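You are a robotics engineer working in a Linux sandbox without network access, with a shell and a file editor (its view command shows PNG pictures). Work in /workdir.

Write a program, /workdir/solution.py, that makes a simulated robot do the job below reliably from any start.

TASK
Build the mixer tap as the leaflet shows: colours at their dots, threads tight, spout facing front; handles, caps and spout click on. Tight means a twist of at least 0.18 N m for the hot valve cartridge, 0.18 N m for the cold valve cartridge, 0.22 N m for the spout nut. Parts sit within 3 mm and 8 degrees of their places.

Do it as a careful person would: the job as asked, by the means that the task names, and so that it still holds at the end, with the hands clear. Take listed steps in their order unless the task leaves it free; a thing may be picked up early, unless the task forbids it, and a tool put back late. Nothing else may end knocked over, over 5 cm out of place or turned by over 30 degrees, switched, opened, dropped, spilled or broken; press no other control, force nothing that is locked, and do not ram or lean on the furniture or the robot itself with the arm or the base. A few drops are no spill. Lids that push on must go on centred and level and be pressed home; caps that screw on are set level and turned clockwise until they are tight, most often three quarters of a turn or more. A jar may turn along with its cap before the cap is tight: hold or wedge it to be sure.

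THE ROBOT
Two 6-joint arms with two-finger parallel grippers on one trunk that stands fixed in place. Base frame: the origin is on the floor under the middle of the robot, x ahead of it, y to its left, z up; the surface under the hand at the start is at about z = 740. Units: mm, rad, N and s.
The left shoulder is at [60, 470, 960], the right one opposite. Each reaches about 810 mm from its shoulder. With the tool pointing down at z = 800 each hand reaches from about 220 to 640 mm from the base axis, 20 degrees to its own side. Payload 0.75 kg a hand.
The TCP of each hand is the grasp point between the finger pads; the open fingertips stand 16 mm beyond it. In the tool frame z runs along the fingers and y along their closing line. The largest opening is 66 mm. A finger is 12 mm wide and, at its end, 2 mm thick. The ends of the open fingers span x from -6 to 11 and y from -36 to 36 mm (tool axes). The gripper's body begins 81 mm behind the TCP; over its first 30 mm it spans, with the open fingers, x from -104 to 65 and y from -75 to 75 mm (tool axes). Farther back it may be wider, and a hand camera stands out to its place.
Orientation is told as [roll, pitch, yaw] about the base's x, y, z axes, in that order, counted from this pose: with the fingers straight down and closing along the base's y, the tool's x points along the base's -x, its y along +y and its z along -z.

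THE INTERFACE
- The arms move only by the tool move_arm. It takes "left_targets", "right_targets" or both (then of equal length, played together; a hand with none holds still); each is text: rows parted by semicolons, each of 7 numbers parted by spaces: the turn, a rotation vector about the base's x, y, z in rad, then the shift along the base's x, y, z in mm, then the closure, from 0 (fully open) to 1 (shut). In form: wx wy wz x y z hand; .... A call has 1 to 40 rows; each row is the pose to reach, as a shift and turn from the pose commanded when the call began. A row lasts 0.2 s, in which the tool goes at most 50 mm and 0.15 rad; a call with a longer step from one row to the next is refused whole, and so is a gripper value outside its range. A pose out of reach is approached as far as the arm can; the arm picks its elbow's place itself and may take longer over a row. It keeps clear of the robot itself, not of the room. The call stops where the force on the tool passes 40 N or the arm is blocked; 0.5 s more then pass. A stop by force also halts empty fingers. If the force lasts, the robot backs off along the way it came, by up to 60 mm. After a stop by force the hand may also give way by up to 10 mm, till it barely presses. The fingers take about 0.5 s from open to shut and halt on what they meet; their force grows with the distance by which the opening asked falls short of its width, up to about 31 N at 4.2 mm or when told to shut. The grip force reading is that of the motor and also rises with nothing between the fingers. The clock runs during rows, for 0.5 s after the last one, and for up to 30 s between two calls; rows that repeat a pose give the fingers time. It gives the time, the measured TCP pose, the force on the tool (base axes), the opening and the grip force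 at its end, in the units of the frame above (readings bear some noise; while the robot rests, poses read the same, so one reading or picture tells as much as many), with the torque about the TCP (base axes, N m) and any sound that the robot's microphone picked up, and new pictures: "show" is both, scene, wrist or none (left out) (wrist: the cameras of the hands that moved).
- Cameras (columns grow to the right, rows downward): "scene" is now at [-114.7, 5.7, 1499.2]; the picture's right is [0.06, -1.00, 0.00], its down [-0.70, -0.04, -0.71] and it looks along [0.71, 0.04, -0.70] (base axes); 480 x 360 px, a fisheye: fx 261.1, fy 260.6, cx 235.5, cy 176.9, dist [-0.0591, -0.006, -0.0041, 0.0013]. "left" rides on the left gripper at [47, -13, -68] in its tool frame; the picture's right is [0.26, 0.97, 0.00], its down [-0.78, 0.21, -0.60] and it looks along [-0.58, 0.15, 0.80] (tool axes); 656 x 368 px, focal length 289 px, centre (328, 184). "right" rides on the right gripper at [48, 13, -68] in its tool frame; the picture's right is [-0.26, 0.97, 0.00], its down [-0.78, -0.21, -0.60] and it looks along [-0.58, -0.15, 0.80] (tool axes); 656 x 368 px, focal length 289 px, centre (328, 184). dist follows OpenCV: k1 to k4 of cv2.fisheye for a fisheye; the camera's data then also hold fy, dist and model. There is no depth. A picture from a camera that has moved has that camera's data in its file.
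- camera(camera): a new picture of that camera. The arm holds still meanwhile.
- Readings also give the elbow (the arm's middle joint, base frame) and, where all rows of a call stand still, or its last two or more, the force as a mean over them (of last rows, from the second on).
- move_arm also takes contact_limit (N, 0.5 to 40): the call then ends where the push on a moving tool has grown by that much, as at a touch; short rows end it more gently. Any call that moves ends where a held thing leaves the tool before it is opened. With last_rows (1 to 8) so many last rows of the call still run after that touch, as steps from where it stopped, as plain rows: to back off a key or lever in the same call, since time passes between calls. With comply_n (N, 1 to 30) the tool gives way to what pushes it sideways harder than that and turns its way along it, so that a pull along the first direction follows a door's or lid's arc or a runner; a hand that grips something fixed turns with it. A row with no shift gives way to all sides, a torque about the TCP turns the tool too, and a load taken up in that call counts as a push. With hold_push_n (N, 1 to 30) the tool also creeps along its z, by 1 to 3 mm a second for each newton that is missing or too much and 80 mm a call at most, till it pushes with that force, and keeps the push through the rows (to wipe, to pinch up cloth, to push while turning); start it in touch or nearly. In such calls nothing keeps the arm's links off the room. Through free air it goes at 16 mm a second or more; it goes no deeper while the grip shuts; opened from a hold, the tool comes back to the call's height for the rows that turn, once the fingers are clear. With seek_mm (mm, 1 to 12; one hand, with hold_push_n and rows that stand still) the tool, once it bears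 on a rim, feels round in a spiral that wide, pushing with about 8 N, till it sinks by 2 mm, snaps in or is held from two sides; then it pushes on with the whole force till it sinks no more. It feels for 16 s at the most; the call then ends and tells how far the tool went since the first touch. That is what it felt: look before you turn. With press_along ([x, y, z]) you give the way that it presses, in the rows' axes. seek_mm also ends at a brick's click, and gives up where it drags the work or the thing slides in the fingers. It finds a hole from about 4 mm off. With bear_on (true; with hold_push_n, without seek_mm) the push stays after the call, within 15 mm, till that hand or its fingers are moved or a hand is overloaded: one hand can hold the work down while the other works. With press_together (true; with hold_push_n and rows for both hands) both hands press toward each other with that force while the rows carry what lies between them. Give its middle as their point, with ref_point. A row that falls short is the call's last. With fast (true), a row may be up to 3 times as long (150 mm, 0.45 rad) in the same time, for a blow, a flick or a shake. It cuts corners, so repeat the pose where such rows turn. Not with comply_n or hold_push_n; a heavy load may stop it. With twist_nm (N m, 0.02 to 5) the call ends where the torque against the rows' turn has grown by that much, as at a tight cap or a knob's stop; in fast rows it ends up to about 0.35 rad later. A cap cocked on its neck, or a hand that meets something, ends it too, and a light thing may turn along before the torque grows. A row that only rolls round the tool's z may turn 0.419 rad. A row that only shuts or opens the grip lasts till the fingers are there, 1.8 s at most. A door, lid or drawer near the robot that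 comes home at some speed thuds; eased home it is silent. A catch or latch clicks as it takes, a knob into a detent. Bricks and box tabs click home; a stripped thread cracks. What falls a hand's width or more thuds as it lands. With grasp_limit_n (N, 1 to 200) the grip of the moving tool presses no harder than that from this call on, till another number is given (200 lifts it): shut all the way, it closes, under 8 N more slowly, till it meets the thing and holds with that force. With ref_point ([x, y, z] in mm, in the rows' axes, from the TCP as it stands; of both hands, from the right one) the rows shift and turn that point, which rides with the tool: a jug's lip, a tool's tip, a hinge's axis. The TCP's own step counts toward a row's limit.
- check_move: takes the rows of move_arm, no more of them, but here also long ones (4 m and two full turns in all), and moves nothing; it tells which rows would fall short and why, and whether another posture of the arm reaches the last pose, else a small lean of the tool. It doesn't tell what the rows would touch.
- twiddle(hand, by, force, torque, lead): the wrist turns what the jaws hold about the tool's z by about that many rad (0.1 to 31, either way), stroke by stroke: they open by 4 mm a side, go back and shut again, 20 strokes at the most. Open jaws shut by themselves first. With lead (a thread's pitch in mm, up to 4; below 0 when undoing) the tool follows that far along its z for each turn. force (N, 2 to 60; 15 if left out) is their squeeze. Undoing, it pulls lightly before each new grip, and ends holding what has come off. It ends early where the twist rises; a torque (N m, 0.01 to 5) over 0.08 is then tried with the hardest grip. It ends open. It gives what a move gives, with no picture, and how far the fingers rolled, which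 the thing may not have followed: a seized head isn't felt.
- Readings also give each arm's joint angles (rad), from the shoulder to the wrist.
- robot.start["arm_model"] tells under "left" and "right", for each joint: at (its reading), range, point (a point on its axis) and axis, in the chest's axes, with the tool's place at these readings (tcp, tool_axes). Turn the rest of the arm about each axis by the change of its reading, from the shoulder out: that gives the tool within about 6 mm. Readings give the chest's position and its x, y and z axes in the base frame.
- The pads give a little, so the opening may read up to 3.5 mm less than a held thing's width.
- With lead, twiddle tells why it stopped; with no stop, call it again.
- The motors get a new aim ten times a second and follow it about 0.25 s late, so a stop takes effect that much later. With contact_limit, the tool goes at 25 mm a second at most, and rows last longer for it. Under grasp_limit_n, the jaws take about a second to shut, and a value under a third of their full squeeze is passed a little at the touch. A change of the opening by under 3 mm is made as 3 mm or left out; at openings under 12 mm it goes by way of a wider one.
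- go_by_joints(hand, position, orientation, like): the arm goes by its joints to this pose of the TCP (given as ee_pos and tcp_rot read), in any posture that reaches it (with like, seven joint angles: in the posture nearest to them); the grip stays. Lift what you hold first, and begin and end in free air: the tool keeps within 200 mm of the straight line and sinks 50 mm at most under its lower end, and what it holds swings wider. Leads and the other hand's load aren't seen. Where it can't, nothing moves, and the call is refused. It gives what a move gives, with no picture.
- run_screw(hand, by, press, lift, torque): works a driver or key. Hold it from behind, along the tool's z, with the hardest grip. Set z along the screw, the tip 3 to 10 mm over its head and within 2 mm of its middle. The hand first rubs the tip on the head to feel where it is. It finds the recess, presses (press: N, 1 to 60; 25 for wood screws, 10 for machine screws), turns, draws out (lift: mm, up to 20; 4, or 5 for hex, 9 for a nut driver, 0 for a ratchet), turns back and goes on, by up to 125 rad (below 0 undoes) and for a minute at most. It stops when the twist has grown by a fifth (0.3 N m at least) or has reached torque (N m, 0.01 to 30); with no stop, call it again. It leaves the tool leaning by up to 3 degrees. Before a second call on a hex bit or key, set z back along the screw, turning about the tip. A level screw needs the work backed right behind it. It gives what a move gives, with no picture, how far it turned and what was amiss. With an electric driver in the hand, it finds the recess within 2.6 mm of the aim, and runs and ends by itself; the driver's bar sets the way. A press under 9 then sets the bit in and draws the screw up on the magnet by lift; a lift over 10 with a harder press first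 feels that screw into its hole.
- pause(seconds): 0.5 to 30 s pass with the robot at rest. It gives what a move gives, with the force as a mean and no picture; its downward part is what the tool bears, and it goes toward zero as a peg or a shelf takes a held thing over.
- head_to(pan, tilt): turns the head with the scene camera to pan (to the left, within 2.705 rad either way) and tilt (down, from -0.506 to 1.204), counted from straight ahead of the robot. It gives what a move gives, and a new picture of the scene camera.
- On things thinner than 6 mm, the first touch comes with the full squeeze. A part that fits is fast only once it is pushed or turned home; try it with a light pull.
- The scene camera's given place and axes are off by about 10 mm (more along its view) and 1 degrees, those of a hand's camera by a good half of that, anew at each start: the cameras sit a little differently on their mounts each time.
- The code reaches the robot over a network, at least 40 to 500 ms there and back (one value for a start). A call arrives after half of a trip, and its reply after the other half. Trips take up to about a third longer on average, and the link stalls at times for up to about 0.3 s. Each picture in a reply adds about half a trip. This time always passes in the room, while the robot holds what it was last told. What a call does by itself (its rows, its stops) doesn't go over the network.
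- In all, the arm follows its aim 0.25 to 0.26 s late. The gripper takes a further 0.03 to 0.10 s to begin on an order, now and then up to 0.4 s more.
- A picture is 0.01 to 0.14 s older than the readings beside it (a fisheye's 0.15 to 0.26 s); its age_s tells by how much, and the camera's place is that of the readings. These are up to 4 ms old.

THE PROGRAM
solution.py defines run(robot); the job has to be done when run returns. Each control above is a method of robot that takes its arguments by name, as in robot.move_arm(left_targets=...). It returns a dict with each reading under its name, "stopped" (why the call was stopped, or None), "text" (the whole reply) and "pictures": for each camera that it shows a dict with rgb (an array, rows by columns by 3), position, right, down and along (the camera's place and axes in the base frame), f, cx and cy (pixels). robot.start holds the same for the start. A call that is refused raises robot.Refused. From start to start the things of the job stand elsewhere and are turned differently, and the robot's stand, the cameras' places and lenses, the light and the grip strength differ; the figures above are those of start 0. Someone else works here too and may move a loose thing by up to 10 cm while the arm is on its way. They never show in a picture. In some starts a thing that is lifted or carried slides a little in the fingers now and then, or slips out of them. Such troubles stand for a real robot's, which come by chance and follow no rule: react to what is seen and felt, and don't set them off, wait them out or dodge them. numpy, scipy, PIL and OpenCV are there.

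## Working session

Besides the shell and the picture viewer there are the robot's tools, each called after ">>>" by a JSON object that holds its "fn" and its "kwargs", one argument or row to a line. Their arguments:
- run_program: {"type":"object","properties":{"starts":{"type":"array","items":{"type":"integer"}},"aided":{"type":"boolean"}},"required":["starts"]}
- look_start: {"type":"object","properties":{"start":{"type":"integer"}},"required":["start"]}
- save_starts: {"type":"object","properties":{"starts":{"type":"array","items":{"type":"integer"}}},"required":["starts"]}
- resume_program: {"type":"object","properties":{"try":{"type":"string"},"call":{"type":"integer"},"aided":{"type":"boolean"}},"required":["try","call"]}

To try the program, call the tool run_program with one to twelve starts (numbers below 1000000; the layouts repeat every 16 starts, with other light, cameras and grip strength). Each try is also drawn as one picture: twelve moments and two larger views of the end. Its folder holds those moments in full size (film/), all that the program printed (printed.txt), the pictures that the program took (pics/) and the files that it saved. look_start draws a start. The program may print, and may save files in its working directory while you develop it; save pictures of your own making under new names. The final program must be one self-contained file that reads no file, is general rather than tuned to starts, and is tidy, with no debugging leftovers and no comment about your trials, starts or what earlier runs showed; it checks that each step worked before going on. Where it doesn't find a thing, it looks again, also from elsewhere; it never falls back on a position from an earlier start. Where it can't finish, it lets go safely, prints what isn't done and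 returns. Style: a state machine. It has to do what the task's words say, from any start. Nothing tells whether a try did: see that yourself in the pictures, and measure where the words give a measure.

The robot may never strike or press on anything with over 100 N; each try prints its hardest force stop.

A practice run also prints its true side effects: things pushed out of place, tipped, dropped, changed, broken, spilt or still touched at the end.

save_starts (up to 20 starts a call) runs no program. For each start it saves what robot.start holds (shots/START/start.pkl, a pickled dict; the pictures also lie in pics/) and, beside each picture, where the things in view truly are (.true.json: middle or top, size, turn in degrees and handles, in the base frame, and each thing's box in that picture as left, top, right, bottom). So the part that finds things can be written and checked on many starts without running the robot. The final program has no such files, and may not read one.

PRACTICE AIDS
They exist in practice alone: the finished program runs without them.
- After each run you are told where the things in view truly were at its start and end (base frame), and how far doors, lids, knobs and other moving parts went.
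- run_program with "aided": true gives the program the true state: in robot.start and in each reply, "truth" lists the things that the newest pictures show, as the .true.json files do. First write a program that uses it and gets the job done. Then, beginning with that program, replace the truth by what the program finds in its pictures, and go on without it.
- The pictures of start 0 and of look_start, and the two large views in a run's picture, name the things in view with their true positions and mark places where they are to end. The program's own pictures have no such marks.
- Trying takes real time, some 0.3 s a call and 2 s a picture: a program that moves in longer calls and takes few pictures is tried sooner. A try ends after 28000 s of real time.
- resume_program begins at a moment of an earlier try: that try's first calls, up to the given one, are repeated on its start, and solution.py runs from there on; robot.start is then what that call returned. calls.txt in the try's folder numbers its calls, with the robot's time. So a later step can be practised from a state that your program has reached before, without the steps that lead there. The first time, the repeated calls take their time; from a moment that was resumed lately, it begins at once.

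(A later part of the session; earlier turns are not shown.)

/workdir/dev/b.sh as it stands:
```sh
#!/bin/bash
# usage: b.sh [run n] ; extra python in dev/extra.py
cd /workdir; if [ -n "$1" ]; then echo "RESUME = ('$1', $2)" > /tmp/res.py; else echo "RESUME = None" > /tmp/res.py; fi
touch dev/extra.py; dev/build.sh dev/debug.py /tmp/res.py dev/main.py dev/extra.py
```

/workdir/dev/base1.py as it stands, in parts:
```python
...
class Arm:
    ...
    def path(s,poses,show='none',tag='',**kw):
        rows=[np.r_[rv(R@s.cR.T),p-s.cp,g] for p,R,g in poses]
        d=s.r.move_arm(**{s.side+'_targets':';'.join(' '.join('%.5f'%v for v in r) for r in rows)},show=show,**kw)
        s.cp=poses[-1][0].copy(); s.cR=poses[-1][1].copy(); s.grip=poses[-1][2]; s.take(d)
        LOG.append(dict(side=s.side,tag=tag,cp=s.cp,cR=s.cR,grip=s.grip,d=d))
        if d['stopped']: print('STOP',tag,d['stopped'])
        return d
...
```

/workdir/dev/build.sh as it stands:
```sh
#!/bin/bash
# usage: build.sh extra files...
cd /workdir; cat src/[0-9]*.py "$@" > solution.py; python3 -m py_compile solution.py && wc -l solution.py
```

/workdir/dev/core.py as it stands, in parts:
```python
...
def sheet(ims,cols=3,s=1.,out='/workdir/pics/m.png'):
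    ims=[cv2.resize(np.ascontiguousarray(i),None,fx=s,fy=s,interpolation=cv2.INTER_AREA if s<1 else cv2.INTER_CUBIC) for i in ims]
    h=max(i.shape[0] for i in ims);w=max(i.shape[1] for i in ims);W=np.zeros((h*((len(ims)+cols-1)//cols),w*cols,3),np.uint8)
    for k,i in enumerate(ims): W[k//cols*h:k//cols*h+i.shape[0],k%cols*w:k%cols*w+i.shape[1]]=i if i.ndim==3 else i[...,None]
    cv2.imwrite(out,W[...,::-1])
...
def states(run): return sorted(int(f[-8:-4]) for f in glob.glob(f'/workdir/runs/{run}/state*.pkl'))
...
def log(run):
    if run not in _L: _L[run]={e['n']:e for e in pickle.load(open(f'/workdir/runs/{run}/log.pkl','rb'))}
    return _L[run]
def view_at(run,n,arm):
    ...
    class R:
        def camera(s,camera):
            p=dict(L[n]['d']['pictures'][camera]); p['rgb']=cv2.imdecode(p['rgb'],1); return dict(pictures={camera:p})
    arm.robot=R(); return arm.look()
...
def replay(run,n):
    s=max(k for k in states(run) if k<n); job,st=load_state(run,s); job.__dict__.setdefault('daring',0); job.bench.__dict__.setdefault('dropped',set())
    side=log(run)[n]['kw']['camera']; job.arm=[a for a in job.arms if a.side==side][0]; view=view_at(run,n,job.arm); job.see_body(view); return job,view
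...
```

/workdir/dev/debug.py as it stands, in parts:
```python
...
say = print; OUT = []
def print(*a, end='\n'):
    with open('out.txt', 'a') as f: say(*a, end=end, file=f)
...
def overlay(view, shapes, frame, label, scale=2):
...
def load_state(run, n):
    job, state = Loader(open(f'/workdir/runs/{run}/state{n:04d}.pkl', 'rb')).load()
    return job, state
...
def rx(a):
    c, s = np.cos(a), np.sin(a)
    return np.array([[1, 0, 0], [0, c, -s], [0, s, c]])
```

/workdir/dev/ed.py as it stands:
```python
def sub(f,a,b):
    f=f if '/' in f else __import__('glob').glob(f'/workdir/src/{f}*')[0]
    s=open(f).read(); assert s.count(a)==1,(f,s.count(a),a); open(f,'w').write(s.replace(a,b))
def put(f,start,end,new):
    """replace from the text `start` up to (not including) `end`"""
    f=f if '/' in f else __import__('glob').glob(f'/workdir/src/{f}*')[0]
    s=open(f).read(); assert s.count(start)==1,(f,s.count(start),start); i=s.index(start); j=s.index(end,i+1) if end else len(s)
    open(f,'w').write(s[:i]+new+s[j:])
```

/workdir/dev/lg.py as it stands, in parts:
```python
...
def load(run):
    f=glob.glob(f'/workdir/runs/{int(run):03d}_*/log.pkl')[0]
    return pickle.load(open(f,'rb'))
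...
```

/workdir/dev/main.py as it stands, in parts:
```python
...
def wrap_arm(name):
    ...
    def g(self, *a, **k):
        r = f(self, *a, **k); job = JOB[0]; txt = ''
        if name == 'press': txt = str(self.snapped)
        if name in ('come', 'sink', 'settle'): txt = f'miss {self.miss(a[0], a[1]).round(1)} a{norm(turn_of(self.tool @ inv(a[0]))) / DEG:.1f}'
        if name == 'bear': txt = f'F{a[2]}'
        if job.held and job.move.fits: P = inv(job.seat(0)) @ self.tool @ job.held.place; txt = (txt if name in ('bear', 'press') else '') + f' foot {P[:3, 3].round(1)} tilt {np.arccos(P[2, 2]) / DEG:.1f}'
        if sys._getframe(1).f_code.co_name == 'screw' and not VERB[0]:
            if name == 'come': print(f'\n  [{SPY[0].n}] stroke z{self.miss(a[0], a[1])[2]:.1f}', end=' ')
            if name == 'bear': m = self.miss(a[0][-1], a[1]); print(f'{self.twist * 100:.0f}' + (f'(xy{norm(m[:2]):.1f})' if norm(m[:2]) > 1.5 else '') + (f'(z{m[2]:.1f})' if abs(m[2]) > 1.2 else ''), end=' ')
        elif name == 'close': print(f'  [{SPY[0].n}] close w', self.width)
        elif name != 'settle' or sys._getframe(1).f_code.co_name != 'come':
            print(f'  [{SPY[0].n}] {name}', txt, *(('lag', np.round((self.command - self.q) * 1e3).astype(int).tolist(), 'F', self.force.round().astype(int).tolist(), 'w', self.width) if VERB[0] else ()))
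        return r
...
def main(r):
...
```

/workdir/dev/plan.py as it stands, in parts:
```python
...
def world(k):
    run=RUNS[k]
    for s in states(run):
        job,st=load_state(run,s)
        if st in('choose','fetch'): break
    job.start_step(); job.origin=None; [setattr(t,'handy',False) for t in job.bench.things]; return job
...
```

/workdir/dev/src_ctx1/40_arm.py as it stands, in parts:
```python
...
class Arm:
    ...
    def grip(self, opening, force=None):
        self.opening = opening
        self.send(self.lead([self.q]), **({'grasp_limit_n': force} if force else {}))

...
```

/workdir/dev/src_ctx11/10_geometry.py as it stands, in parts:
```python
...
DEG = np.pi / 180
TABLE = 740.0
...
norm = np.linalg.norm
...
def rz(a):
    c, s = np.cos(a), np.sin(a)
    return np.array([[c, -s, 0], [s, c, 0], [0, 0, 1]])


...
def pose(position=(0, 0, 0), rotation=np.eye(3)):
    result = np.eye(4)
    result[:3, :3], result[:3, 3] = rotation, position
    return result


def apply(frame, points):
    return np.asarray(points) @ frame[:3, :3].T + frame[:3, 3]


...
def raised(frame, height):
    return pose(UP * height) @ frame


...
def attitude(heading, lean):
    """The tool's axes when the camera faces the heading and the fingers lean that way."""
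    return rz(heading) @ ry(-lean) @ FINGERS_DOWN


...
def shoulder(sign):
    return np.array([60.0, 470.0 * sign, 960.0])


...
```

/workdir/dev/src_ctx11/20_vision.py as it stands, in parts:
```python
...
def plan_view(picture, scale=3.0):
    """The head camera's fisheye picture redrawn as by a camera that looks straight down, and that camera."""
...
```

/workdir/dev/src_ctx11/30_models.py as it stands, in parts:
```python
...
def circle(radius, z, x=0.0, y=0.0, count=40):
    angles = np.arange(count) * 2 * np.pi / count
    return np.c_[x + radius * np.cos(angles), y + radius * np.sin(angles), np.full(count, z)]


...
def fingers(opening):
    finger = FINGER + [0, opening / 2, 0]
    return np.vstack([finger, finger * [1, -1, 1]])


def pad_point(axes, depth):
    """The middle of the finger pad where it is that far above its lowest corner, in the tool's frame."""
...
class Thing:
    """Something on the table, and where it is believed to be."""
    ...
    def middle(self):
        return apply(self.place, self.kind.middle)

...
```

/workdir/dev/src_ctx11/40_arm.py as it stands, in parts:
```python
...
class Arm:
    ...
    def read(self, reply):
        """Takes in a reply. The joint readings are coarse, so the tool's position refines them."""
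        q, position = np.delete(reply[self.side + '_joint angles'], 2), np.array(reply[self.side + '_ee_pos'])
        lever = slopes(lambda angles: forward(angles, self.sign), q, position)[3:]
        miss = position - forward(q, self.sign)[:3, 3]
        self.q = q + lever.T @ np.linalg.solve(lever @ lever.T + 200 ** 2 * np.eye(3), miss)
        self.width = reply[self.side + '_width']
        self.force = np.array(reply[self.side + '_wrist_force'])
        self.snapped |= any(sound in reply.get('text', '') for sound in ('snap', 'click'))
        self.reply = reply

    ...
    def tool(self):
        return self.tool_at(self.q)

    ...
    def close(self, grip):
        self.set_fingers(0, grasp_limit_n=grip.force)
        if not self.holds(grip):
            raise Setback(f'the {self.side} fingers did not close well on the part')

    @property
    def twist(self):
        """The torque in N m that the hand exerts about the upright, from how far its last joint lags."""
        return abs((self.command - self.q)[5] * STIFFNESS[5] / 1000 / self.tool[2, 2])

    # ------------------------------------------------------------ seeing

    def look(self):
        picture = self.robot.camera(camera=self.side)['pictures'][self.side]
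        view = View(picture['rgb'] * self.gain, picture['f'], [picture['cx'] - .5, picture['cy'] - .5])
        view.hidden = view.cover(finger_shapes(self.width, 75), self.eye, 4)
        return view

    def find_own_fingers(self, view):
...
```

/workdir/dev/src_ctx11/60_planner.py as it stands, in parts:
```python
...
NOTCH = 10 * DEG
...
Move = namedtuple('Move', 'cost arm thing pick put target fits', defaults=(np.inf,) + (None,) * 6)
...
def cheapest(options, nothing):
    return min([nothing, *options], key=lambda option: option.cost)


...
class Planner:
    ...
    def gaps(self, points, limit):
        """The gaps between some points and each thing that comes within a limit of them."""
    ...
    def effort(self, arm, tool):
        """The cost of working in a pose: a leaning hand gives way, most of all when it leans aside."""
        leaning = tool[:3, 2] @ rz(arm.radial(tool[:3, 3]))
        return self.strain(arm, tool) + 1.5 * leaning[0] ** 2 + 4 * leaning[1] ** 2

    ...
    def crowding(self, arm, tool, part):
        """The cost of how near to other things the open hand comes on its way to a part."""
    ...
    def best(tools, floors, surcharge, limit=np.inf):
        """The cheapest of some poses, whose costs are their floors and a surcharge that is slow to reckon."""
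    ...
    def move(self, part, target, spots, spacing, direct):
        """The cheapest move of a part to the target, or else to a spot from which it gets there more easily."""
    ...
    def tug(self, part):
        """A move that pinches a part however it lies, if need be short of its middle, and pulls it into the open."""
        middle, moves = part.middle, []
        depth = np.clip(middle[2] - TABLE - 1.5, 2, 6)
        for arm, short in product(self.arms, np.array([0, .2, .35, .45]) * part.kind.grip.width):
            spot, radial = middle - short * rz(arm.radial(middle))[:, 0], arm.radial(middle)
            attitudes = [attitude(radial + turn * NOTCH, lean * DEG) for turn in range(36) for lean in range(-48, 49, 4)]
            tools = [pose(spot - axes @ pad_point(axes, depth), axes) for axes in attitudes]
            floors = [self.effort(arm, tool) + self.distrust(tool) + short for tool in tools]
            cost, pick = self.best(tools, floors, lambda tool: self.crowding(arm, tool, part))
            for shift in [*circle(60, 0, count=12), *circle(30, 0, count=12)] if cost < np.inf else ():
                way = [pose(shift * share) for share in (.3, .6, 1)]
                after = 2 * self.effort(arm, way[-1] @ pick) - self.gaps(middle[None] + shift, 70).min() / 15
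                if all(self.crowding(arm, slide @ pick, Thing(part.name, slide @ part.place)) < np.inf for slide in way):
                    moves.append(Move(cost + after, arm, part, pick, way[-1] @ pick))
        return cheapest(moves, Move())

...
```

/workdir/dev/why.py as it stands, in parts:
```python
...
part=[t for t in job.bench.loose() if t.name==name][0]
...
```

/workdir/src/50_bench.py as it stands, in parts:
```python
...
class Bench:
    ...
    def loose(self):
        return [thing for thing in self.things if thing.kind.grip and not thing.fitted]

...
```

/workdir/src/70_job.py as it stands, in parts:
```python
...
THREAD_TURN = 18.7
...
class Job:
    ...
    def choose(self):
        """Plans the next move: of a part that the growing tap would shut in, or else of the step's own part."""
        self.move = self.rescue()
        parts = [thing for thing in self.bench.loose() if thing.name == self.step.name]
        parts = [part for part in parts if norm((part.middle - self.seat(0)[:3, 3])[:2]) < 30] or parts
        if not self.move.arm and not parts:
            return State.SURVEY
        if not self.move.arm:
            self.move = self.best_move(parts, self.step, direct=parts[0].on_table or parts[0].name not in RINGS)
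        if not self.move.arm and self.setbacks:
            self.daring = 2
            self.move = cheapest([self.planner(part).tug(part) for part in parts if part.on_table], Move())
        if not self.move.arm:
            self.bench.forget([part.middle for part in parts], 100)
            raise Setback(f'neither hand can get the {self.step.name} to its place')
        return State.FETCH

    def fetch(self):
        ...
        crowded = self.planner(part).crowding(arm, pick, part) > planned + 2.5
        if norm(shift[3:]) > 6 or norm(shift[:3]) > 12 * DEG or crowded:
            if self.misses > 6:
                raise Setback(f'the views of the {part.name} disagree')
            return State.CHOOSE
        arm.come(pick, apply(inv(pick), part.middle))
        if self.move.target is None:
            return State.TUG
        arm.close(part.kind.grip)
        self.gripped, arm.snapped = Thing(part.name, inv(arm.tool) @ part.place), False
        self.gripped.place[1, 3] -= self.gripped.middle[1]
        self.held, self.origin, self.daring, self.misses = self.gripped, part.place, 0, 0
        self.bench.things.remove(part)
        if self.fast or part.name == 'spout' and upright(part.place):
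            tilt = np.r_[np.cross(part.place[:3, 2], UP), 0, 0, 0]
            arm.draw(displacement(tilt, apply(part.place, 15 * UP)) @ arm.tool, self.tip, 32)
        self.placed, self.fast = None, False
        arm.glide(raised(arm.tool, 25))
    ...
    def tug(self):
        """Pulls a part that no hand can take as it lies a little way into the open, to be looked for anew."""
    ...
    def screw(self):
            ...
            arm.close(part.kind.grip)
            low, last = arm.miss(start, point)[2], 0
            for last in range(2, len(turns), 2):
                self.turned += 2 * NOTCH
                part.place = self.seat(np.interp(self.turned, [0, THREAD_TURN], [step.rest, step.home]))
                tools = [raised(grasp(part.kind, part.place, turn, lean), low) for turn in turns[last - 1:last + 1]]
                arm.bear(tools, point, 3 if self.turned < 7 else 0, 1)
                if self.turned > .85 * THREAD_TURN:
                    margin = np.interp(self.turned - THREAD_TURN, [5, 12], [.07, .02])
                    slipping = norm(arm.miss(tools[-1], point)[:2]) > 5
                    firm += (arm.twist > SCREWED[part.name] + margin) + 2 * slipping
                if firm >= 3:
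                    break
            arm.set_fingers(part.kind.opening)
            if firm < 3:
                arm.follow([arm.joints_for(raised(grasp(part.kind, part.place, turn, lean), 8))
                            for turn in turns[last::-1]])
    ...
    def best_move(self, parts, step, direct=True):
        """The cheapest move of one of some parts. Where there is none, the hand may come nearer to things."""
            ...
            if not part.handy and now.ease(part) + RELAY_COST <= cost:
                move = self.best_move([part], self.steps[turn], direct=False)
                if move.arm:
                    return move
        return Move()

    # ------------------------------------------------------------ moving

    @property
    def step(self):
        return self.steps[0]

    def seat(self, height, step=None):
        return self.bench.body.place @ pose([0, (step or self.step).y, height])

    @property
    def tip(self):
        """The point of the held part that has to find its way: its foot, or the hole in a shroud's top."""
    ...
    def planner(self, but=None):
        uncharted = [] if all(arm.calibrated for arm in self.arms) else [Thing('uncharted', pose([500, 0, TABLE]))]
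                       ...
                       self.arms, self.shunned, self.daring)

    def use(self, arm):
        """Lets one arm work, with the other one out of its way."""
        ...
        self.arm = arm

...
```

```bash
cd /workdir && python3 - <<'E'
exec(open('/workdir/dev/ed.py').read())
put('40', "    @property\n    def twist(self):", "    # ------------------------------------------------------------ seeing", "")
sub('40', """        self.force = np.array(reply[self.side + '_wrist_force'])
""", """        self.force = np.array(reply[self.side + '_wrist_force'])
        self.twist = reply[self.side + '_torque'][2]
""")
sub('70', """            arm.close(part.kind.grip)
            low, last""", """            arm.close(part.kind.grip if self.turned < 1.5 * THREAD_TURN else part.kind.grip._replace(force=200))
            low, last""")
sub('70', "[5, 12], [.07, .02])", "[5, 12], [.14, .06])")
E
grep -n "\.force" src/*.py dev/main.py | cut -c1-140
cat > dev/t116.py <<'E'
exec(open('/workdir/dev/core.py').read())
import matplotlib; matplotlib.use('Agg')
E
python3 -c "import matplotlib" 2>&1; cat dev/why.py | head -50; cp runs/077_start111/film.png /tmp/f111.png
```

```text
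src/40_arm.py:44:        self.force = np.array(reply[self.side + '_wrist_force'])
src/40_arm.py:237:        self.set_fingers(0, grasp_limit_n=grip.force)
dev/main.py:40:            print(f'  [{SPY[0].n}] {name}', txt, *(('lag', np.round((self.command - self.q) * 1e3).astype(int).tolist(), 'F',
Traceback (most recent call last):
  File "<string>", line 1, in <module>
    import matplotlib
ModuleNotFoundError: No module named 'matplotlib'
exec(open('/workdir/dev/plan.py').read().split("if __name__")[0])
from collections import Counter
k=int(sys.argv[1]); name=sys.argv[2].replace('_',' ')
job=world(k)
print([(t.name,t.middle[:2].round().tolist(), round(bearing(t.place[:3,2])/DEG) if not upright(t.place) else '') for t in job.bench.things])
# advance: fit all the steps before
while job.step.name!=name:
    p=[t for t in job.bench.loose() if t.name==job.step.name][0]; p.place=job.seat(job.step.home); p.fitted=True; job.steps.pop(0)
part=[t for t in job.bench.loose() if t.name==name][0]
P=job.planner(part)
def why(arm,tool,part):
    opening=part.kind.opening
    bulk = apply(tool, np.vstack([HOUSING, forearm(arm.joints_for(tool), arm.sign)])); tips = apply(tool, fingers(opening))
    wide, narrow = np.r_[P.gaps(bulk, 20), min(bulk[:, 2].min() - TABLE, 20)], P.gaps(tips, 9)
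    v=dict(wide=wide.min()-4,narrow=narrow.min()-1.5,pb=part.distance(bulk).min()-3,pt=part.distance(tips).min()-2)
    v['start']=-1 if Planner(P.things+[part]).approach(arm,tool,opening) is None else 5
    for up in 0,25,60: v[f'up{up}']=P.clearance(arm,arm.joints_for(raised(tool,up)),opening)-3
    return {a:round(float(b),1) for a,b in v.items() if b<0}
rows=[]
for arm,lean in P.stances(5):
    place=part.place; period=2*np.pi/part.kind.symmetry
    turns=(np.arange(36)*NOTCH if abs(lean)<=80 else []) if upright(place) else (bearing(-place[2,:3]*np.sign(lean))+ROLLS if abs(lean)>=40 else [])
    for i,turn in enumerate(turns):
        tool=grasp(part.kind,place,turn,lean*DEG); e=P.effort(arm,tool)
        if np.isfinite(e):
            w=why(arm,tool,part); rows.append((sum(-x for x in w.values()),e+12*tool[2,1]**2+P.crowding(arm,tool,part),arm.side,lean,i,round(e,1),hl(tool),w))
for r in sorted(rows,key=lambda r:r[:2])[:int(sys.argv[3]) if len(sys.argv)>3 else 8]: print(round(r[1],1),*r[2:])
```

```bash
cd /workdir && cat > dev/t116.py <<'E'
exec(open('/workdir/dev/core.py').read())
ims=[]
for run,n in (('077_start111',268),('077_start114',910)):
    job,view=replay(run,n); ims.append(overlay(view,[],job.arm.camera,run,1))
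    L=log(run); k=max(k for k in L if k<n and L[k]['name']=='head_to'); p=dict(L[k]['d']['pictures']['scene']); p['rgb']=cv2.imdecode(p['rgb'],1); v,c=plan_view(p); ims.append(v.rgb.clip(0,255).astype(np.uint8))
    s=min(k for k in states(run) if k>=n and load_state(run,k)[1]=='choose'); job,st=load_state(run,s)
    say(run,s,[(t.name,t.middle.round().tolist()) for t in job.bench.things]); say([a.errors[6:9] for a in job.arms],[a.errors[:6]/DEG for a in job.arms])
sheet(ims,2,1.)
E
python3 dev/t116.py
```

```text
077_start111 270 [('leaflet', [692.0, -3.0, 759.0]), ('body', [483.0, 22.0, 760.0]), ('block', [547.0, 295.0, 760.0]), ('stand', [568.0, -291.0, 760.0]), ('spout', [565.0, -291.0, 848.0]), ('gland ring', [560.0, -187.0, 744.0]), ('red cap', [596.0, 297.0, 745.0]), ('red handle', [607.0, 216.0, 759.0]), ('shroud', [292.0, 120.0, 766.0]), ('shroud', [383.0, -8.0, 766.0]), ('blue handle', [312.0, -116.0, 760.0]), ('blue cap', [626.0, -207.0, 745.0]), ('seal', [484.0, 98.0, 790.0]), ('seal', [482.0, -54.0, 790.0]), ('red cartridge', [484.0, 98.0, 801.0]), ('blue cartridge', [608.0, -7.0, 753.0]), ('nut', [575.0, -98.0, 753.0])]
[array([-7.15, 29.65, -0.44]), array([-21.07,  27.43,  -2.86])] [array([ 0.69,  0.58, -1.12,  0.78, -0.92,  1.7 ]), array([-1.32, -0.25, -0.13,  1.47, -1.62,  3.14])]
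077_start114 910 [('leaflet', [679.0, 105.0, 759.0]), ('body', [471.0, 38.0, 760.0]), ('block', [529.0, 309.0, 760.0]), ('stand', [562.0, -273.0, 760.0]), ('spout', [559.0, -273.0, 848.0]), ('seal', [470.0, 114.0, 790.0]), ('seal', [471.0, -38.0, 790.0]), ('red cartridge', [470.0, 114.0, 801.0]), ('blue cartridge', [471.0, -38.0, 801.0]), ('gland ring', [471.0, 38.0, 801.0]), ('nut', [471.0, 38.0, 801.0]), ('shroud', [470.0, 114.0, 808.0]), ('shroud', [471.0, -38.0, 808.0]), ('red handle', [470.0, 114.0, 846.0]), ('blue handle', [471.0, -38.0, 846.0]), ('red cap', [470.0, 114.0, 855.0]), ('blue cap', [638.0, -23.0, 745.0])]
[array([-28.33, -13.31,   0.17]), array([-12.97, -12.49,  -0.98])] [array([-0.36,  0.42, -0.48,  0.35, -1.71,  0.59]), array([ 0.52,  0.06,  0.1 , -0.88,  0.96, -1.08])]
```

View /workdir/pics/m.png

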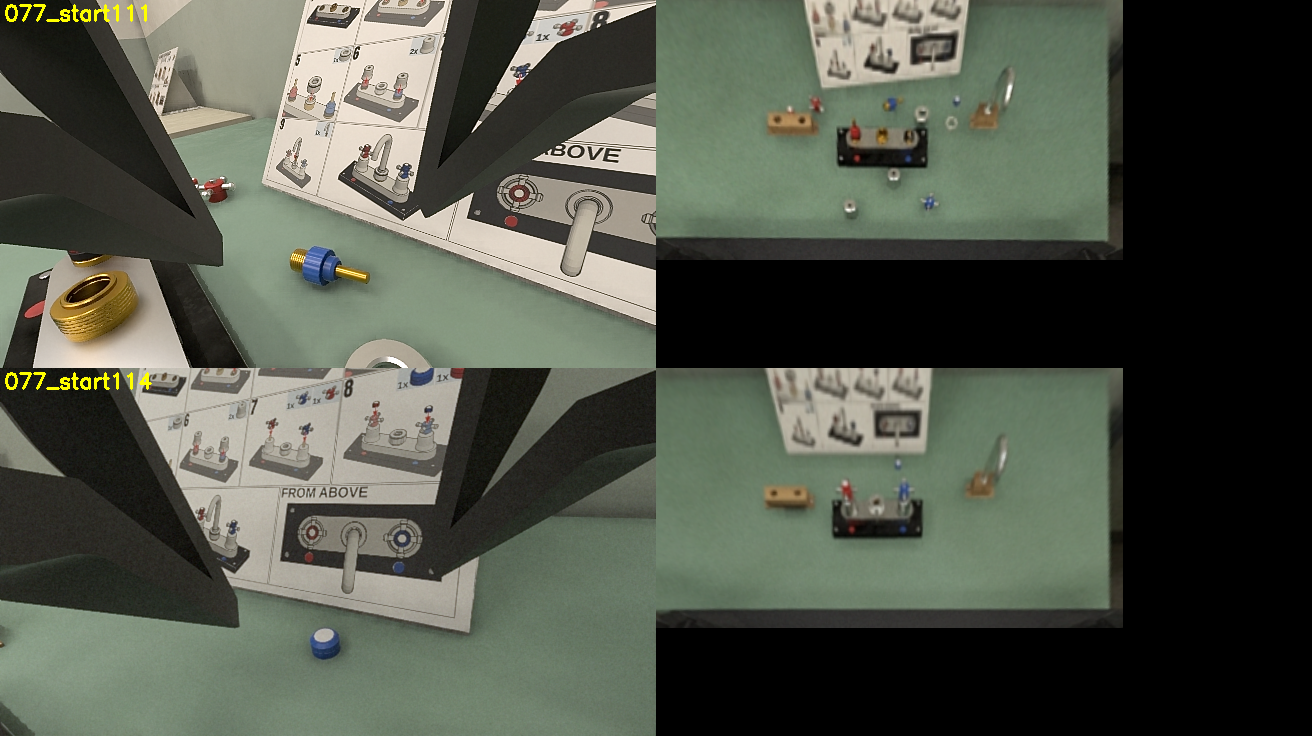

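```bash
cd /workdir && cat > dev/t117.py <<'E'
import pickle,glob,os,re,sys,numpy as np
for d in sorted(sum([glob.glob(f'/workdir/runs/{p}*') for p in sys.argv[2:]],[]))[int(sys.argv[1])::2]:
    txt=open(d+'/out.txt').read()
    ms=list(re.finditer(r'\[(\d+)\] t=\d+ FETCH[^\n]*\n(?:  \[[^\n]*\n)*FETCH: the ([a-z ]+) is not where it was',txt))
    if not ms: continue
    L=pickle.load(open(d+'/log.pkl','rb'))
    for m in ms[:1]:
        n=int(m[1]); word=m[2].replace('red ','hot ').replace('blue ','cold ').split()
        T=[(e['n'],t) for e in L for t in e['d'].get('truth',[]) if all(w in t['name'] for w in word) and t['centre'][2]<770]
        before={tuple(t['centre']) for k,t in T if k<=n}; after=[tuple(t['centre']) for k,t in T if n<k<n+25 and all(np.linalg.norm(np.subtract(t['centre'],b))>10 for b in before)]
        if after and before:
            a=np.array(after[0]); b=np.array(min(before,key=lambda b:np.linalg.norm(a-b))); r=lambda p:min(np.hypot(p[0]-60,p[1]-s) for s in (470,-470))
            print(os.path.basename(d),n,m[2],b[:2],a[:2],'moved',round(np.linalg.norm(a-b)),'reach',round(r(b)),'->',round(r(a)))
E
(timeout 570 python3 dev/t117.py 0 039 04 053 059 061 062 070 071 077 & timeout 570 python3 dev/t117.py 1 039 04 053 059 061 062 070 071 077; wait) | sort; ls -d runs/0{39,4?,53,59,61,62,70,71,77}* | wc -l; python3 -c "
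import pickle; s=pickle.load(open('shots/0/start.pkl','rb')); print([(j['at'],j['range']) for j in s['arm_model']['right']['joints']] if 'joints' in s['arm_model']['right'] else s['arm_model']['right'])"
```

```text
042_start21 70 seal [289. 192.] [253. 173.] moved 41 reach 360 -> 354
042_start26 40 seal [527. 192.] [560. 219.] moved 43 reach 543 -> 559
042_start29 72 seal [ 305. -213.] [ 304. -214.] moved 24 reach 355 -> 354
053_start55 805 red cap [255.  35.] [258. -24.] moved 59 reach 477 -> 488
059_start72 99 red cartridge [323.  76.] [302. 155.] moved 82 reach 474 -> 397
061_start82 321 blue cartridge [506. 208.] [587. 184.] moved 84 reach 517 -> 600
071_start91 227 blue cartridge [471. 453.] [382. 468.] moved 90 reach 411 -> 322
077_start110 87 red cartridge [294.  51.] [288.  -3.] moved 54 reach 480 -> 520
077_start112 93 red cartridge [645. 377.] [643. 403.] moved 26 reach 592 -> 587
077_start114 899 blue cap [599. -54.] [639. -26.] moved 49 reach 681 -> 730
102
{'at': [0.895, 0.23387, 0.0, 1.27758, 0.00087, 1.63834, 0.89291], 'range': [[-3.05433, 3.05433], [-1.81514, 1.22173], [0.0, 0.0], [0.03491, 3.10669], [-3.05433, 3.05433], [-1.8326, 2.19911], [-3.05433, 3.05433]], 'point': [[60.0, -470.0, -48.1], [60.0, -470.0, 0.0], [60.0, -470.0, 0.0], [139.7, -370.6, 278.0], [264.6, -214.8, 289.9], [327.0, -136.9, 295.8], [326.4, -137.5, 191.1]], 'axis': [[0.0, 0.0, 1.0], [-0.7802, 0.6255, 0.0], [0.0, 0.0, 0.0], [-0.7802, 0.6255, 0.0], [0.6244, 0.7788, 0.0593], [-0.7802, 0.6255, 0.0008], [-0.0057, -0.0059, -1.0]], 'slides': [False, False, False, False, False, False, False], 'tcp': [326.0, -138.1, 96.1], 'tool_axes': [[-1.0, -0.0014, 0.005], [-0.0014, 1.0, -0.0059], [-0.0049, -0.0059, -1.0]]}Traceback (most recent call last):
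  File "/workdir/dev/t117.py", line 3, in <module>
    txt=open(d+'/out.txt').read()
        ~~~~^^^^^^^^^^^^^^
FileNotFoundError: [Errno 2] No such file or directory: '/workdir/runs/043_start1/out.txt'
```

```bash
cd /workdir && cat dev/plan.py | head -60; (timeout 500 python3 dev/t117.py 1 053 059 061 062 070 071 077) | sort; grep -al "neither hand can get" runs/0[4-7]*/out.txt | tr '\n' ' '
```

```text
exec(open('/workdir/dev/core.py').read())
RUNS={0:'036_start0',1:'035_start1',2:'037_start2',3:'037_start3',4:'035_start4',6:'036_start6',7:'036_start7',13:'036_start13',**{k:f'038_start{k}' for k in (5,8,9,10,11,12,14,15)}}
def world(k):
    run=RUNS[k]
    for s in states(run):
        job,st=load_state(run,s)
        if st in('choose','fetch'): break
    job.start_step(); job.origin=None; [setattr(t,'handy',False) for t in job.bench.things]; return job
def simulate(job,out):
    while job.steps:
        t0=time.time()
        if not [t for t in job.bench.loose() if t.name==job.step.name]: out.append(f'{job.step.name}:MISSING'); job.steps.pop(0); continue
        things=list(job.bench.things)
        try: job.choose()
        except Setback as e:
            job.bench.things=things; p=[t for t in job.bench.loose() if t.name==job.step.name][0]; out.append(f'{job.step.name}:FAIL{p.middle[:2].round()}'); p.place=job.seat(job.step.home); p.fitted=True; job.steps.pop(0); continue
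        m=job.move; relay=not m.fits; short=''.join(w[:3] for w in m.thing.name.split())
        if VERBOSE: print(f'{m.thing.name:15s} {m.arm.side:5s} {m.cost:5.1f} at {m.thing.middle[:2].round()} pick {hl(m.pick)} r{m.pick[2,1]:.2f} put {hl(m.put)}', ('RELAY',m.target[:2,3].round()) if relay else '', round(time.time()-t0,1))
        if m.cost>4.5 or relay: out.append(f"{short}:{m.cost:.0f}{'D'*job.daring}{'R'*int(relay)}{'!'*(m.thing.name!=job.step.name)}"+(f'({time.time()-t0:.0f}s)' if time.time()-t0>8 else ''))
        m.thing.place=m.target
        if relay: continue
        if m.thing.name in SCREWED and STROKES:
            k=job.planner(m.thing).stroke(m.thing)
            if k.cost>6: out.append(f'stroke {short}:{k.cost:.0f}x{len(k.turns)}')
        m.thing.place=job.seat(job.step.home); m.thing.fitted=True; job.steps.pop(0)
STROKES=True
if __name__=='__main__':
    VERBOSE='-v' in sys.argv
    for k in [int(a) for a in sys.argv[1:] if a.isdigit()]:
        out=[]; t=time.time(); simulate(world(k),out); print(k,' '.join(out),f'{time.time()-t:.0f}s',flush=True)
053_start55 805 red cap [255.  35.] [258. -24.] moved 59 reach 477 -> 488
059_start72 99 red cartridge [323.  76.] [302. 155.] moved 82 reach 474 -> 397
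061_start82 321 blue cartridge [506. 208.] [587. 184.] moved 84 reach 517 -> 600
071_start91 227 blue cartridge [471. 453.] [382. 468.] moved 90 reach 411 -> 322
077_start110 87 red cartridge [294.  51.] [288.  -3.] moved 54 reach 480 -> 520
077_start112 93 red cartridge [645. 377.] [643. 403.] moved 26 reach 592 -> 587
077_start114 899 blue cap [599. -54.] [639. -26.] moved 49 reach 681 -> 730
runs/042_start20/out.txt runs/048_start23/out.txt runs/061_start77/out.txt runs/061_start78/out.txt runs/061_start80/out.txt runs/061_start82/out.txt runs/061_start83/out.txt runs/062_start89/out.txt runs/062_start91/out.txt runs/062_start95/out.txt runs/068_start95/out.txt runs/070_start95/out.txt runs/077_start111/out.txt runs/077_start114/out.txt 
```

```bash
cd /workdir && cat > dev/t118.py <<'E'
exec(open('/workdir/dev/plan.py').read().split("if __name__")[0])
def reach(job,p): return min(norm((p-shoulder(a.sign)-a.errors[6:9])[:2]) for a in job.arms)
def case(seed):
    rng=np.random.default_rng(seed); k=int(rng.integers(16)); job=copy.deepcopy(W[k]); turn=int(rng.integers(12))
    for _ in range(turn):
        c=[t for t in job.bench.loose() if t.name==job.step.name]
        if not c: return None
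        p=c[0]; p.place=job.seat(job.step.home); p.fitted=True; job.steps.pop(0)
    c=[t for t in job.bench.loose() if t.name==job.step.name]
    if not c: return None
    part=c[rng.integers(len(c))]; old=part.place
    for _ in range(50):
        part.place=pose(rz(rng.uniform(0,7))[:,0]*rng.uniform(45,100))@old
        if job.planner(part).gaps(apply(part.place,part.kind.corners),30).min()>8: return k,job,part
W={k:world(k) for k in range(16)}
for j in W.values():
    j.robot=None; j.bench.dropped=set(); j.daring=0
    for a in j.arms: a.robot=None; a.reply={}
if __name__=='__main__':
    t0=time.time(); n=0; res=[]
    for seed in range(int(sys.argv[1]),100000,2):
        c=case(seed)
        if not c: continue
        k,job,part=c; n+=1; r=reach(job,part.middle)
        if r<670: continue
        m=job.best_move([part],job.step); how='move'
        if not m.arm:
            job.daring=2; m=job.planner(part).tug(part); how='tug' if m.arm else 'NONE'
        res.append((seed,how,r)); say(seed,k,part.name,part.middle[:2].round(),round(r),how,round(m.cost,1),'n',n,flush=True)
        if time.time()-t0>420: break
E
(timeout 570 python3 dev/t118.py 0 > /tmp/a0.txt 2>&1 & timeout 570 python3 dev/t118.py 1 >/tmp/a1.txt 2>&1; wait); tail -qn1 /tmp/a0.txt /tmp/a1.txt; cat /tmp/a0.txt /tmp/a1.txt | awk '{print $(NF-3), int($(NF-4)/20)*20}' | sort -k2,2n -k1 | uniq -c | paste - - - - ; grep -h NONE /tmp/a[01].txt | awk '$(NF-4)<745' | head -40
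```

```text
4292 1 blue cap [ 726. -298.] 689 move 6.1 n 2045
4443 12 nut [658. -17.] 737 tug 21.2 n 2108
      2 NONE 660	     67 move 660	     13 NONE 680	     94 move 680
     12 NONE 700	     82 move 700	      2 tug 700	     20 NONE 720
     30 move 720	     26 tug 720	     49 NONE 740	      7 tug 740
     23 NONE 760	      3 NONE 780		
98 5 blue cap [680.  55.] 742 NONE inf n 46
440 2 blue cap [665. -20.] 742 NONE inf n 211
496 2 blue cap [567.  -2.] 678 NONE inf n 239
584 5 blue cap [572.  16.] 680 NONE inf n 280
634 5 blue cap [598.  28.] 691 NONE inf n 304
770 13 blue cap [ 730. -294.] 683 NONE inf n 371
944 5 gland ring [672.  42.] 742 NONE inf n 452
1040 4 blue handle [ 635. -104.] 674 NONE inf n 498
1106 4 blue handle [632. -41.] 707 NONE inf n 529
1202 10 seal [705. 133.] 733 NONE inf n 573
1460 12 nut [646.   1.] 739 NONE inf n 695
1570 12 gland ring [711.  94.] 743 NONE inf n 746
1578 15 blue cartridge [612.  -8.] 735 NONE inf n 750
2036 2 blue cap [583.  18.] 694 NONE inf n 970
2138 12 gland ring [648.  -9.] 734 NONE inf n 1020
2282 13 gland ring [637.  35.] 701 NONE inf n 1089
2436 13 gland ring [640.  24.] 710 NONE inf n 1165
2486 12 gland ring [630.   1.] 727 NONE inf n 1186
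2582 2 red cap [576.  -1.] 686 NONE inf n 1233
2596 3 blue cartridge [624.  -4.] 729 NONE inf n 1240
2644 1 shroud [ 718. -258.] 693 NONE inf n 1262
2932 10 seal [709. 139.] 734 NONE inf n 1402
3340 14 blue cartridge [626. -20.] 737 NONE inf n 1595
3344 5 gland ring [632.  27.] 718 NONE inf n 1597
3488 12 gland ring [604.  13.] 699 NONE inf n 1665
3612 2 red cap [591.  17.] 701 NONE inf n 1722
3850 2 red cap [588.  13.] 701 NONE inf n 1837
3910 5 gland ring [654.  18.] 741 NONE inf n 1865
4102 12 gland ring [601.  21.] 692 NONE inf n 1957
21 4 blue handle [634.  -5.] 731 NONE inf n 10
349 12 gland ring [592.  -6.] 694 NONE inf n 164
371 15 blue cartridge [625.  20.] 734 NONE inf n 173
387 5 gland ring [644.  -4.] 743 NONE inf n 181
551 2 blue cap [610.  39.] 701 NONE inf n 261
601 4 blue handle [ 646. -106.] 682 NONE inf n 285
737 5 gland ring [641.  18.] 731 NONE inf n 352
775 15 blue cartridge [610.  18.] 723 NONE inf n 370
851 4 blue handle [645. -63.] 704 NONE inf n 406
921 3 blue cartridge [645.  -8.] 743 NONE inf n 440
935 15 blue cartridge [632. -23.] 741 NONE inf n 447
```

```bash
cd /workdir && cat > dev/t119.py <<'E'
exec(open('/workdir/dev/t118.py').read().split("if __name__=='__main__':\n    t0")[0])
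def tug(self, part, rolls, top):
    middle, moves = part.middle, []
    depth = np.clip(middle[2] - TABLE - 1.5, 2, 6)
    for arm, short in product(self.arms, np.array([0, .35]) * part.kind.grip.width):
        spot, radial = middle - short * rz(arm.radial(middle))[:, 0], arm.radial(middle)
        attitudes = [attitude(radial + turn * NOTCH, lean * DEG) @ rx(roll*DEG) for turn in range(36) for lean in range(-top, top+1, 4) for roll in rolls]
        tools = [pose(spot - axes @ pad_point(axes, depth), axes) for axes in attitudes]
        tools = [raised(tool, max(0, TABLE + 1 - apply(tool, fingers(part.kind.opening-4)[:,:])[:, 2].min())) for tool in tools]
        floors = [self.effort(arm, tool) + short + 12*tool[2,1]**2 for tool in tools]
        cost, pick = self.best(tools, floors, lambda tool: self.crowding(arm, tool, part))
        for shift in [*circle(60, 0, count=12), *circle(30, 0, count=12)] if cost < np.inf else ():
            way = [pose(shift * share) for share in (.3, .6, 1)]
            after = 2 * self.effort(arm, way[-1] @ pick) - self.gaps(middle[None] + shift, 70).min() / 15
            if all(self.crowding(arm, slide @ pick, Thing(part.name, slide @ part.place)) < np.inf for slide in way):
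                moves.append(Move(cost + after, arm, part, pick, way[-1] @ pick))
    return cheapest(moves, Move())
C=[]
if sys.argv[1]=='0':
  for run,s in (('077_start111',270),('077_start114',910)):
    job,st=load_state(run,s); C.append((run,job,[t for t in job.bench.loose() if t.name==job.step.name][0]))
for l in open(f'/tmp/a{sys.argv[1]}.txt'):
    w=l.split()
    if 'NONE' in l and int(w[-5])<745: k,job,part=case(int(w[0])); C.append((w[0],job,part))
for name,job,part in C[:24]:
    out=[]
    for daring,rolls in ((2,(0,15,-15)),(5,(0,)),(8,(0,)),(8,(0,15,-15))):
        job.daring=daring; m=tug(job.planner(part),part,rolls,52); out.append(f'{m.cost:.0f}')
    say(name,part.name,part.middle[:2].round(),round(reach(job,part.middle)),out,flush=True)
E
(timeout 570 python3 dev/t119.py 0 > /tmp/b0.txt 2>&1 & timeout 570 python3 dev/t119.py 1 >/tmp/b1.txt 2>&1; wait); cat /tmp/b0.txt /tmp/b1.txt
```

```text
077_start111 blue cartridge [608.  -7.] 717 ['inf', '10', '3', '3']
077_start114 blue cap [638. -23.] 748 ['inf', 'inf', 'inf', 'inf']
98 blue cap [680.  55.] 742 ['inf', 'inf', 'inf', 'inf']
440 blue cap [665. -20.] 742 ['inf', 'inf', 'inf', 'inf']
496 blue cap [567.  -2.] 678 ['inf', 'inf', '13', '11']
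584 blue cap [572.  16.] 680 ['inf', 'inf', '15', '10']
634 blue cap [598.  28.] 691 ['inf', 'inf', '18', '9']
770 blue cap [ 730. -294.] 683 ['inf', 'inf', 'inf', 'inf']
944 gland ring [672.  42.] 742 ['inf', 'inf', 'inf', 'inf']
1040 blue handle [ 635. -104.] 674 ['inf', 'inf', '15', '15']
1106 blue handle [632. -41.] 707 ['inf', '3', '1', '1']
1202 seal [705. 133.] 733 ['inf', 'inf', 'inf', 'inf']
1460 nut [646.   1.] 739 ['inf', 'inf', '23', '22']
1570 gland ring [711.  94.] 743 ['inf', 'inf', 'inf', 'inf']
1578 blue cartridge [612.  -8.] 735 ['inf', 'inf', 'inf', 'inf']
2036 blue cap [583.  18.] 694 ['inf', 'inf', '28', '12']
2138 gland ring [648.  -9.] 734 ['inf', 'inf', 'inf', '17']
2282 gland ring [637.  35.] 701 ['7', 'inf', '24', '3']
2436 gland ring [640.  24.] 710 ['inf', 'inf', '22', '9']
2486 gland ring [630.   1.] 727 ['inf', 'inf', '24', '17']
2582 red cap [576.  -1.] 686 ['inf', '25', '13', '8']
2596 blue cartridge [624.  -4.] 729 ['15', '13', '13', '13']
2644 shroud [ 718. -258.] 693 ['6', '19', '4', '2']
2932 seal [709. 139.] 734 ['inf', 'inf', 'inf', 'inf']
21 blue handle [634.  -5.] 731 ['inf', '20', '11', '6']
349 gland ring [592.  -6.] 694 ['21', 'inf', '10', '6']
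371 blue cartridge [625.  20.] 734 ['inf', 'inf', '16', '16']
387 gland ring [644.  -4.] 743 ['inf', 'inf', 'inf', 'inf']
551 blue cap [610.  39.] 701 ['inf', 'inf', '12', '7']
601 blue handle [ 646. -106.] 682 ['inf', 'inf', 'inf', 'inf']
737 gland ring [641.  18.] 731 ['22', 'inf', '22', '18']
775 blue cartridge [610.  18.] 723 ['inf', 'inf', '8', '7']
851 blue handle [645. -63.] 704 ['inf', 'inf', '2', '2']
921 blue cartridge [645.  -8.] 743 ['inf', 'inf', 'inf', 'inf']
935 blue cartridge [632. -23.] 741 ['inf', 'inf', 'inf', 'inf']
961 nut [ 753. -171.] 743 ['inf', 'inf', 'inf', 'inf']
975 gland ring [692.  49.] 738 ['inf', 'inf', 'inf', '25']
1381 blue handle [625. -54.] 694 ['inf', '8', '0', '0']
1383 red handle [597.  86.] 684 ['2', '-1', '-1', '-1']
1677 blue handle [636. -84.] 685 ['inf', 'inf', '5', '4']
1679 gland ring [661.  28.] 725 ['inf', 'inf', '28', '21']
1713 blue cartridge [623.  18.] 742 ['inf', 'inf', 'inf', 'inf']
1867 red handle [630.  26.] 720 ['inf', '13', '3', '3']
2277 blue cap [658.  -8.] 743 ['inf', 'inf', 'inf', 'inf']
2337 red handle [633.  69.] 723 ['inf', '5', '2', '2']
2385 gland ring [689.  35.] 743 ['inf', 'inf', 'inf', 'inf']
2501 nut [667. -64.] 726 ['inf', 'inf', '24', '22']
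2613 blue handle [631. -32.] 711 ['1', '2', '1', '1']
```

```bash
cd /workdir && python3 - <<'E'
exec(open('/workdir/dev/ed.py').read())
sub('70', """        if not self.move.arm and self.setbacks:
            self.daring = 2
""", """        if not self.move.arm and self.setbacks:
            self.daring = min(1 + self.setbacks, 6)
""")
sub('60', "for lean in range(-48, 49, 4)]", "for lean in range(-52, 53, 4)]")
sub('40', """        self.force = np.array(reply[self.side + '_wrist_force'])
""", "")
sub('/workdir/dev/main.py', "self.force.round().astype(int).tolist()", "self.reply[self.side + '_wrist_force']")
E
echo "CAP[0] = 3300" > dev/extra.py; dev/b.sh
```

```text
2014 solution.py
```

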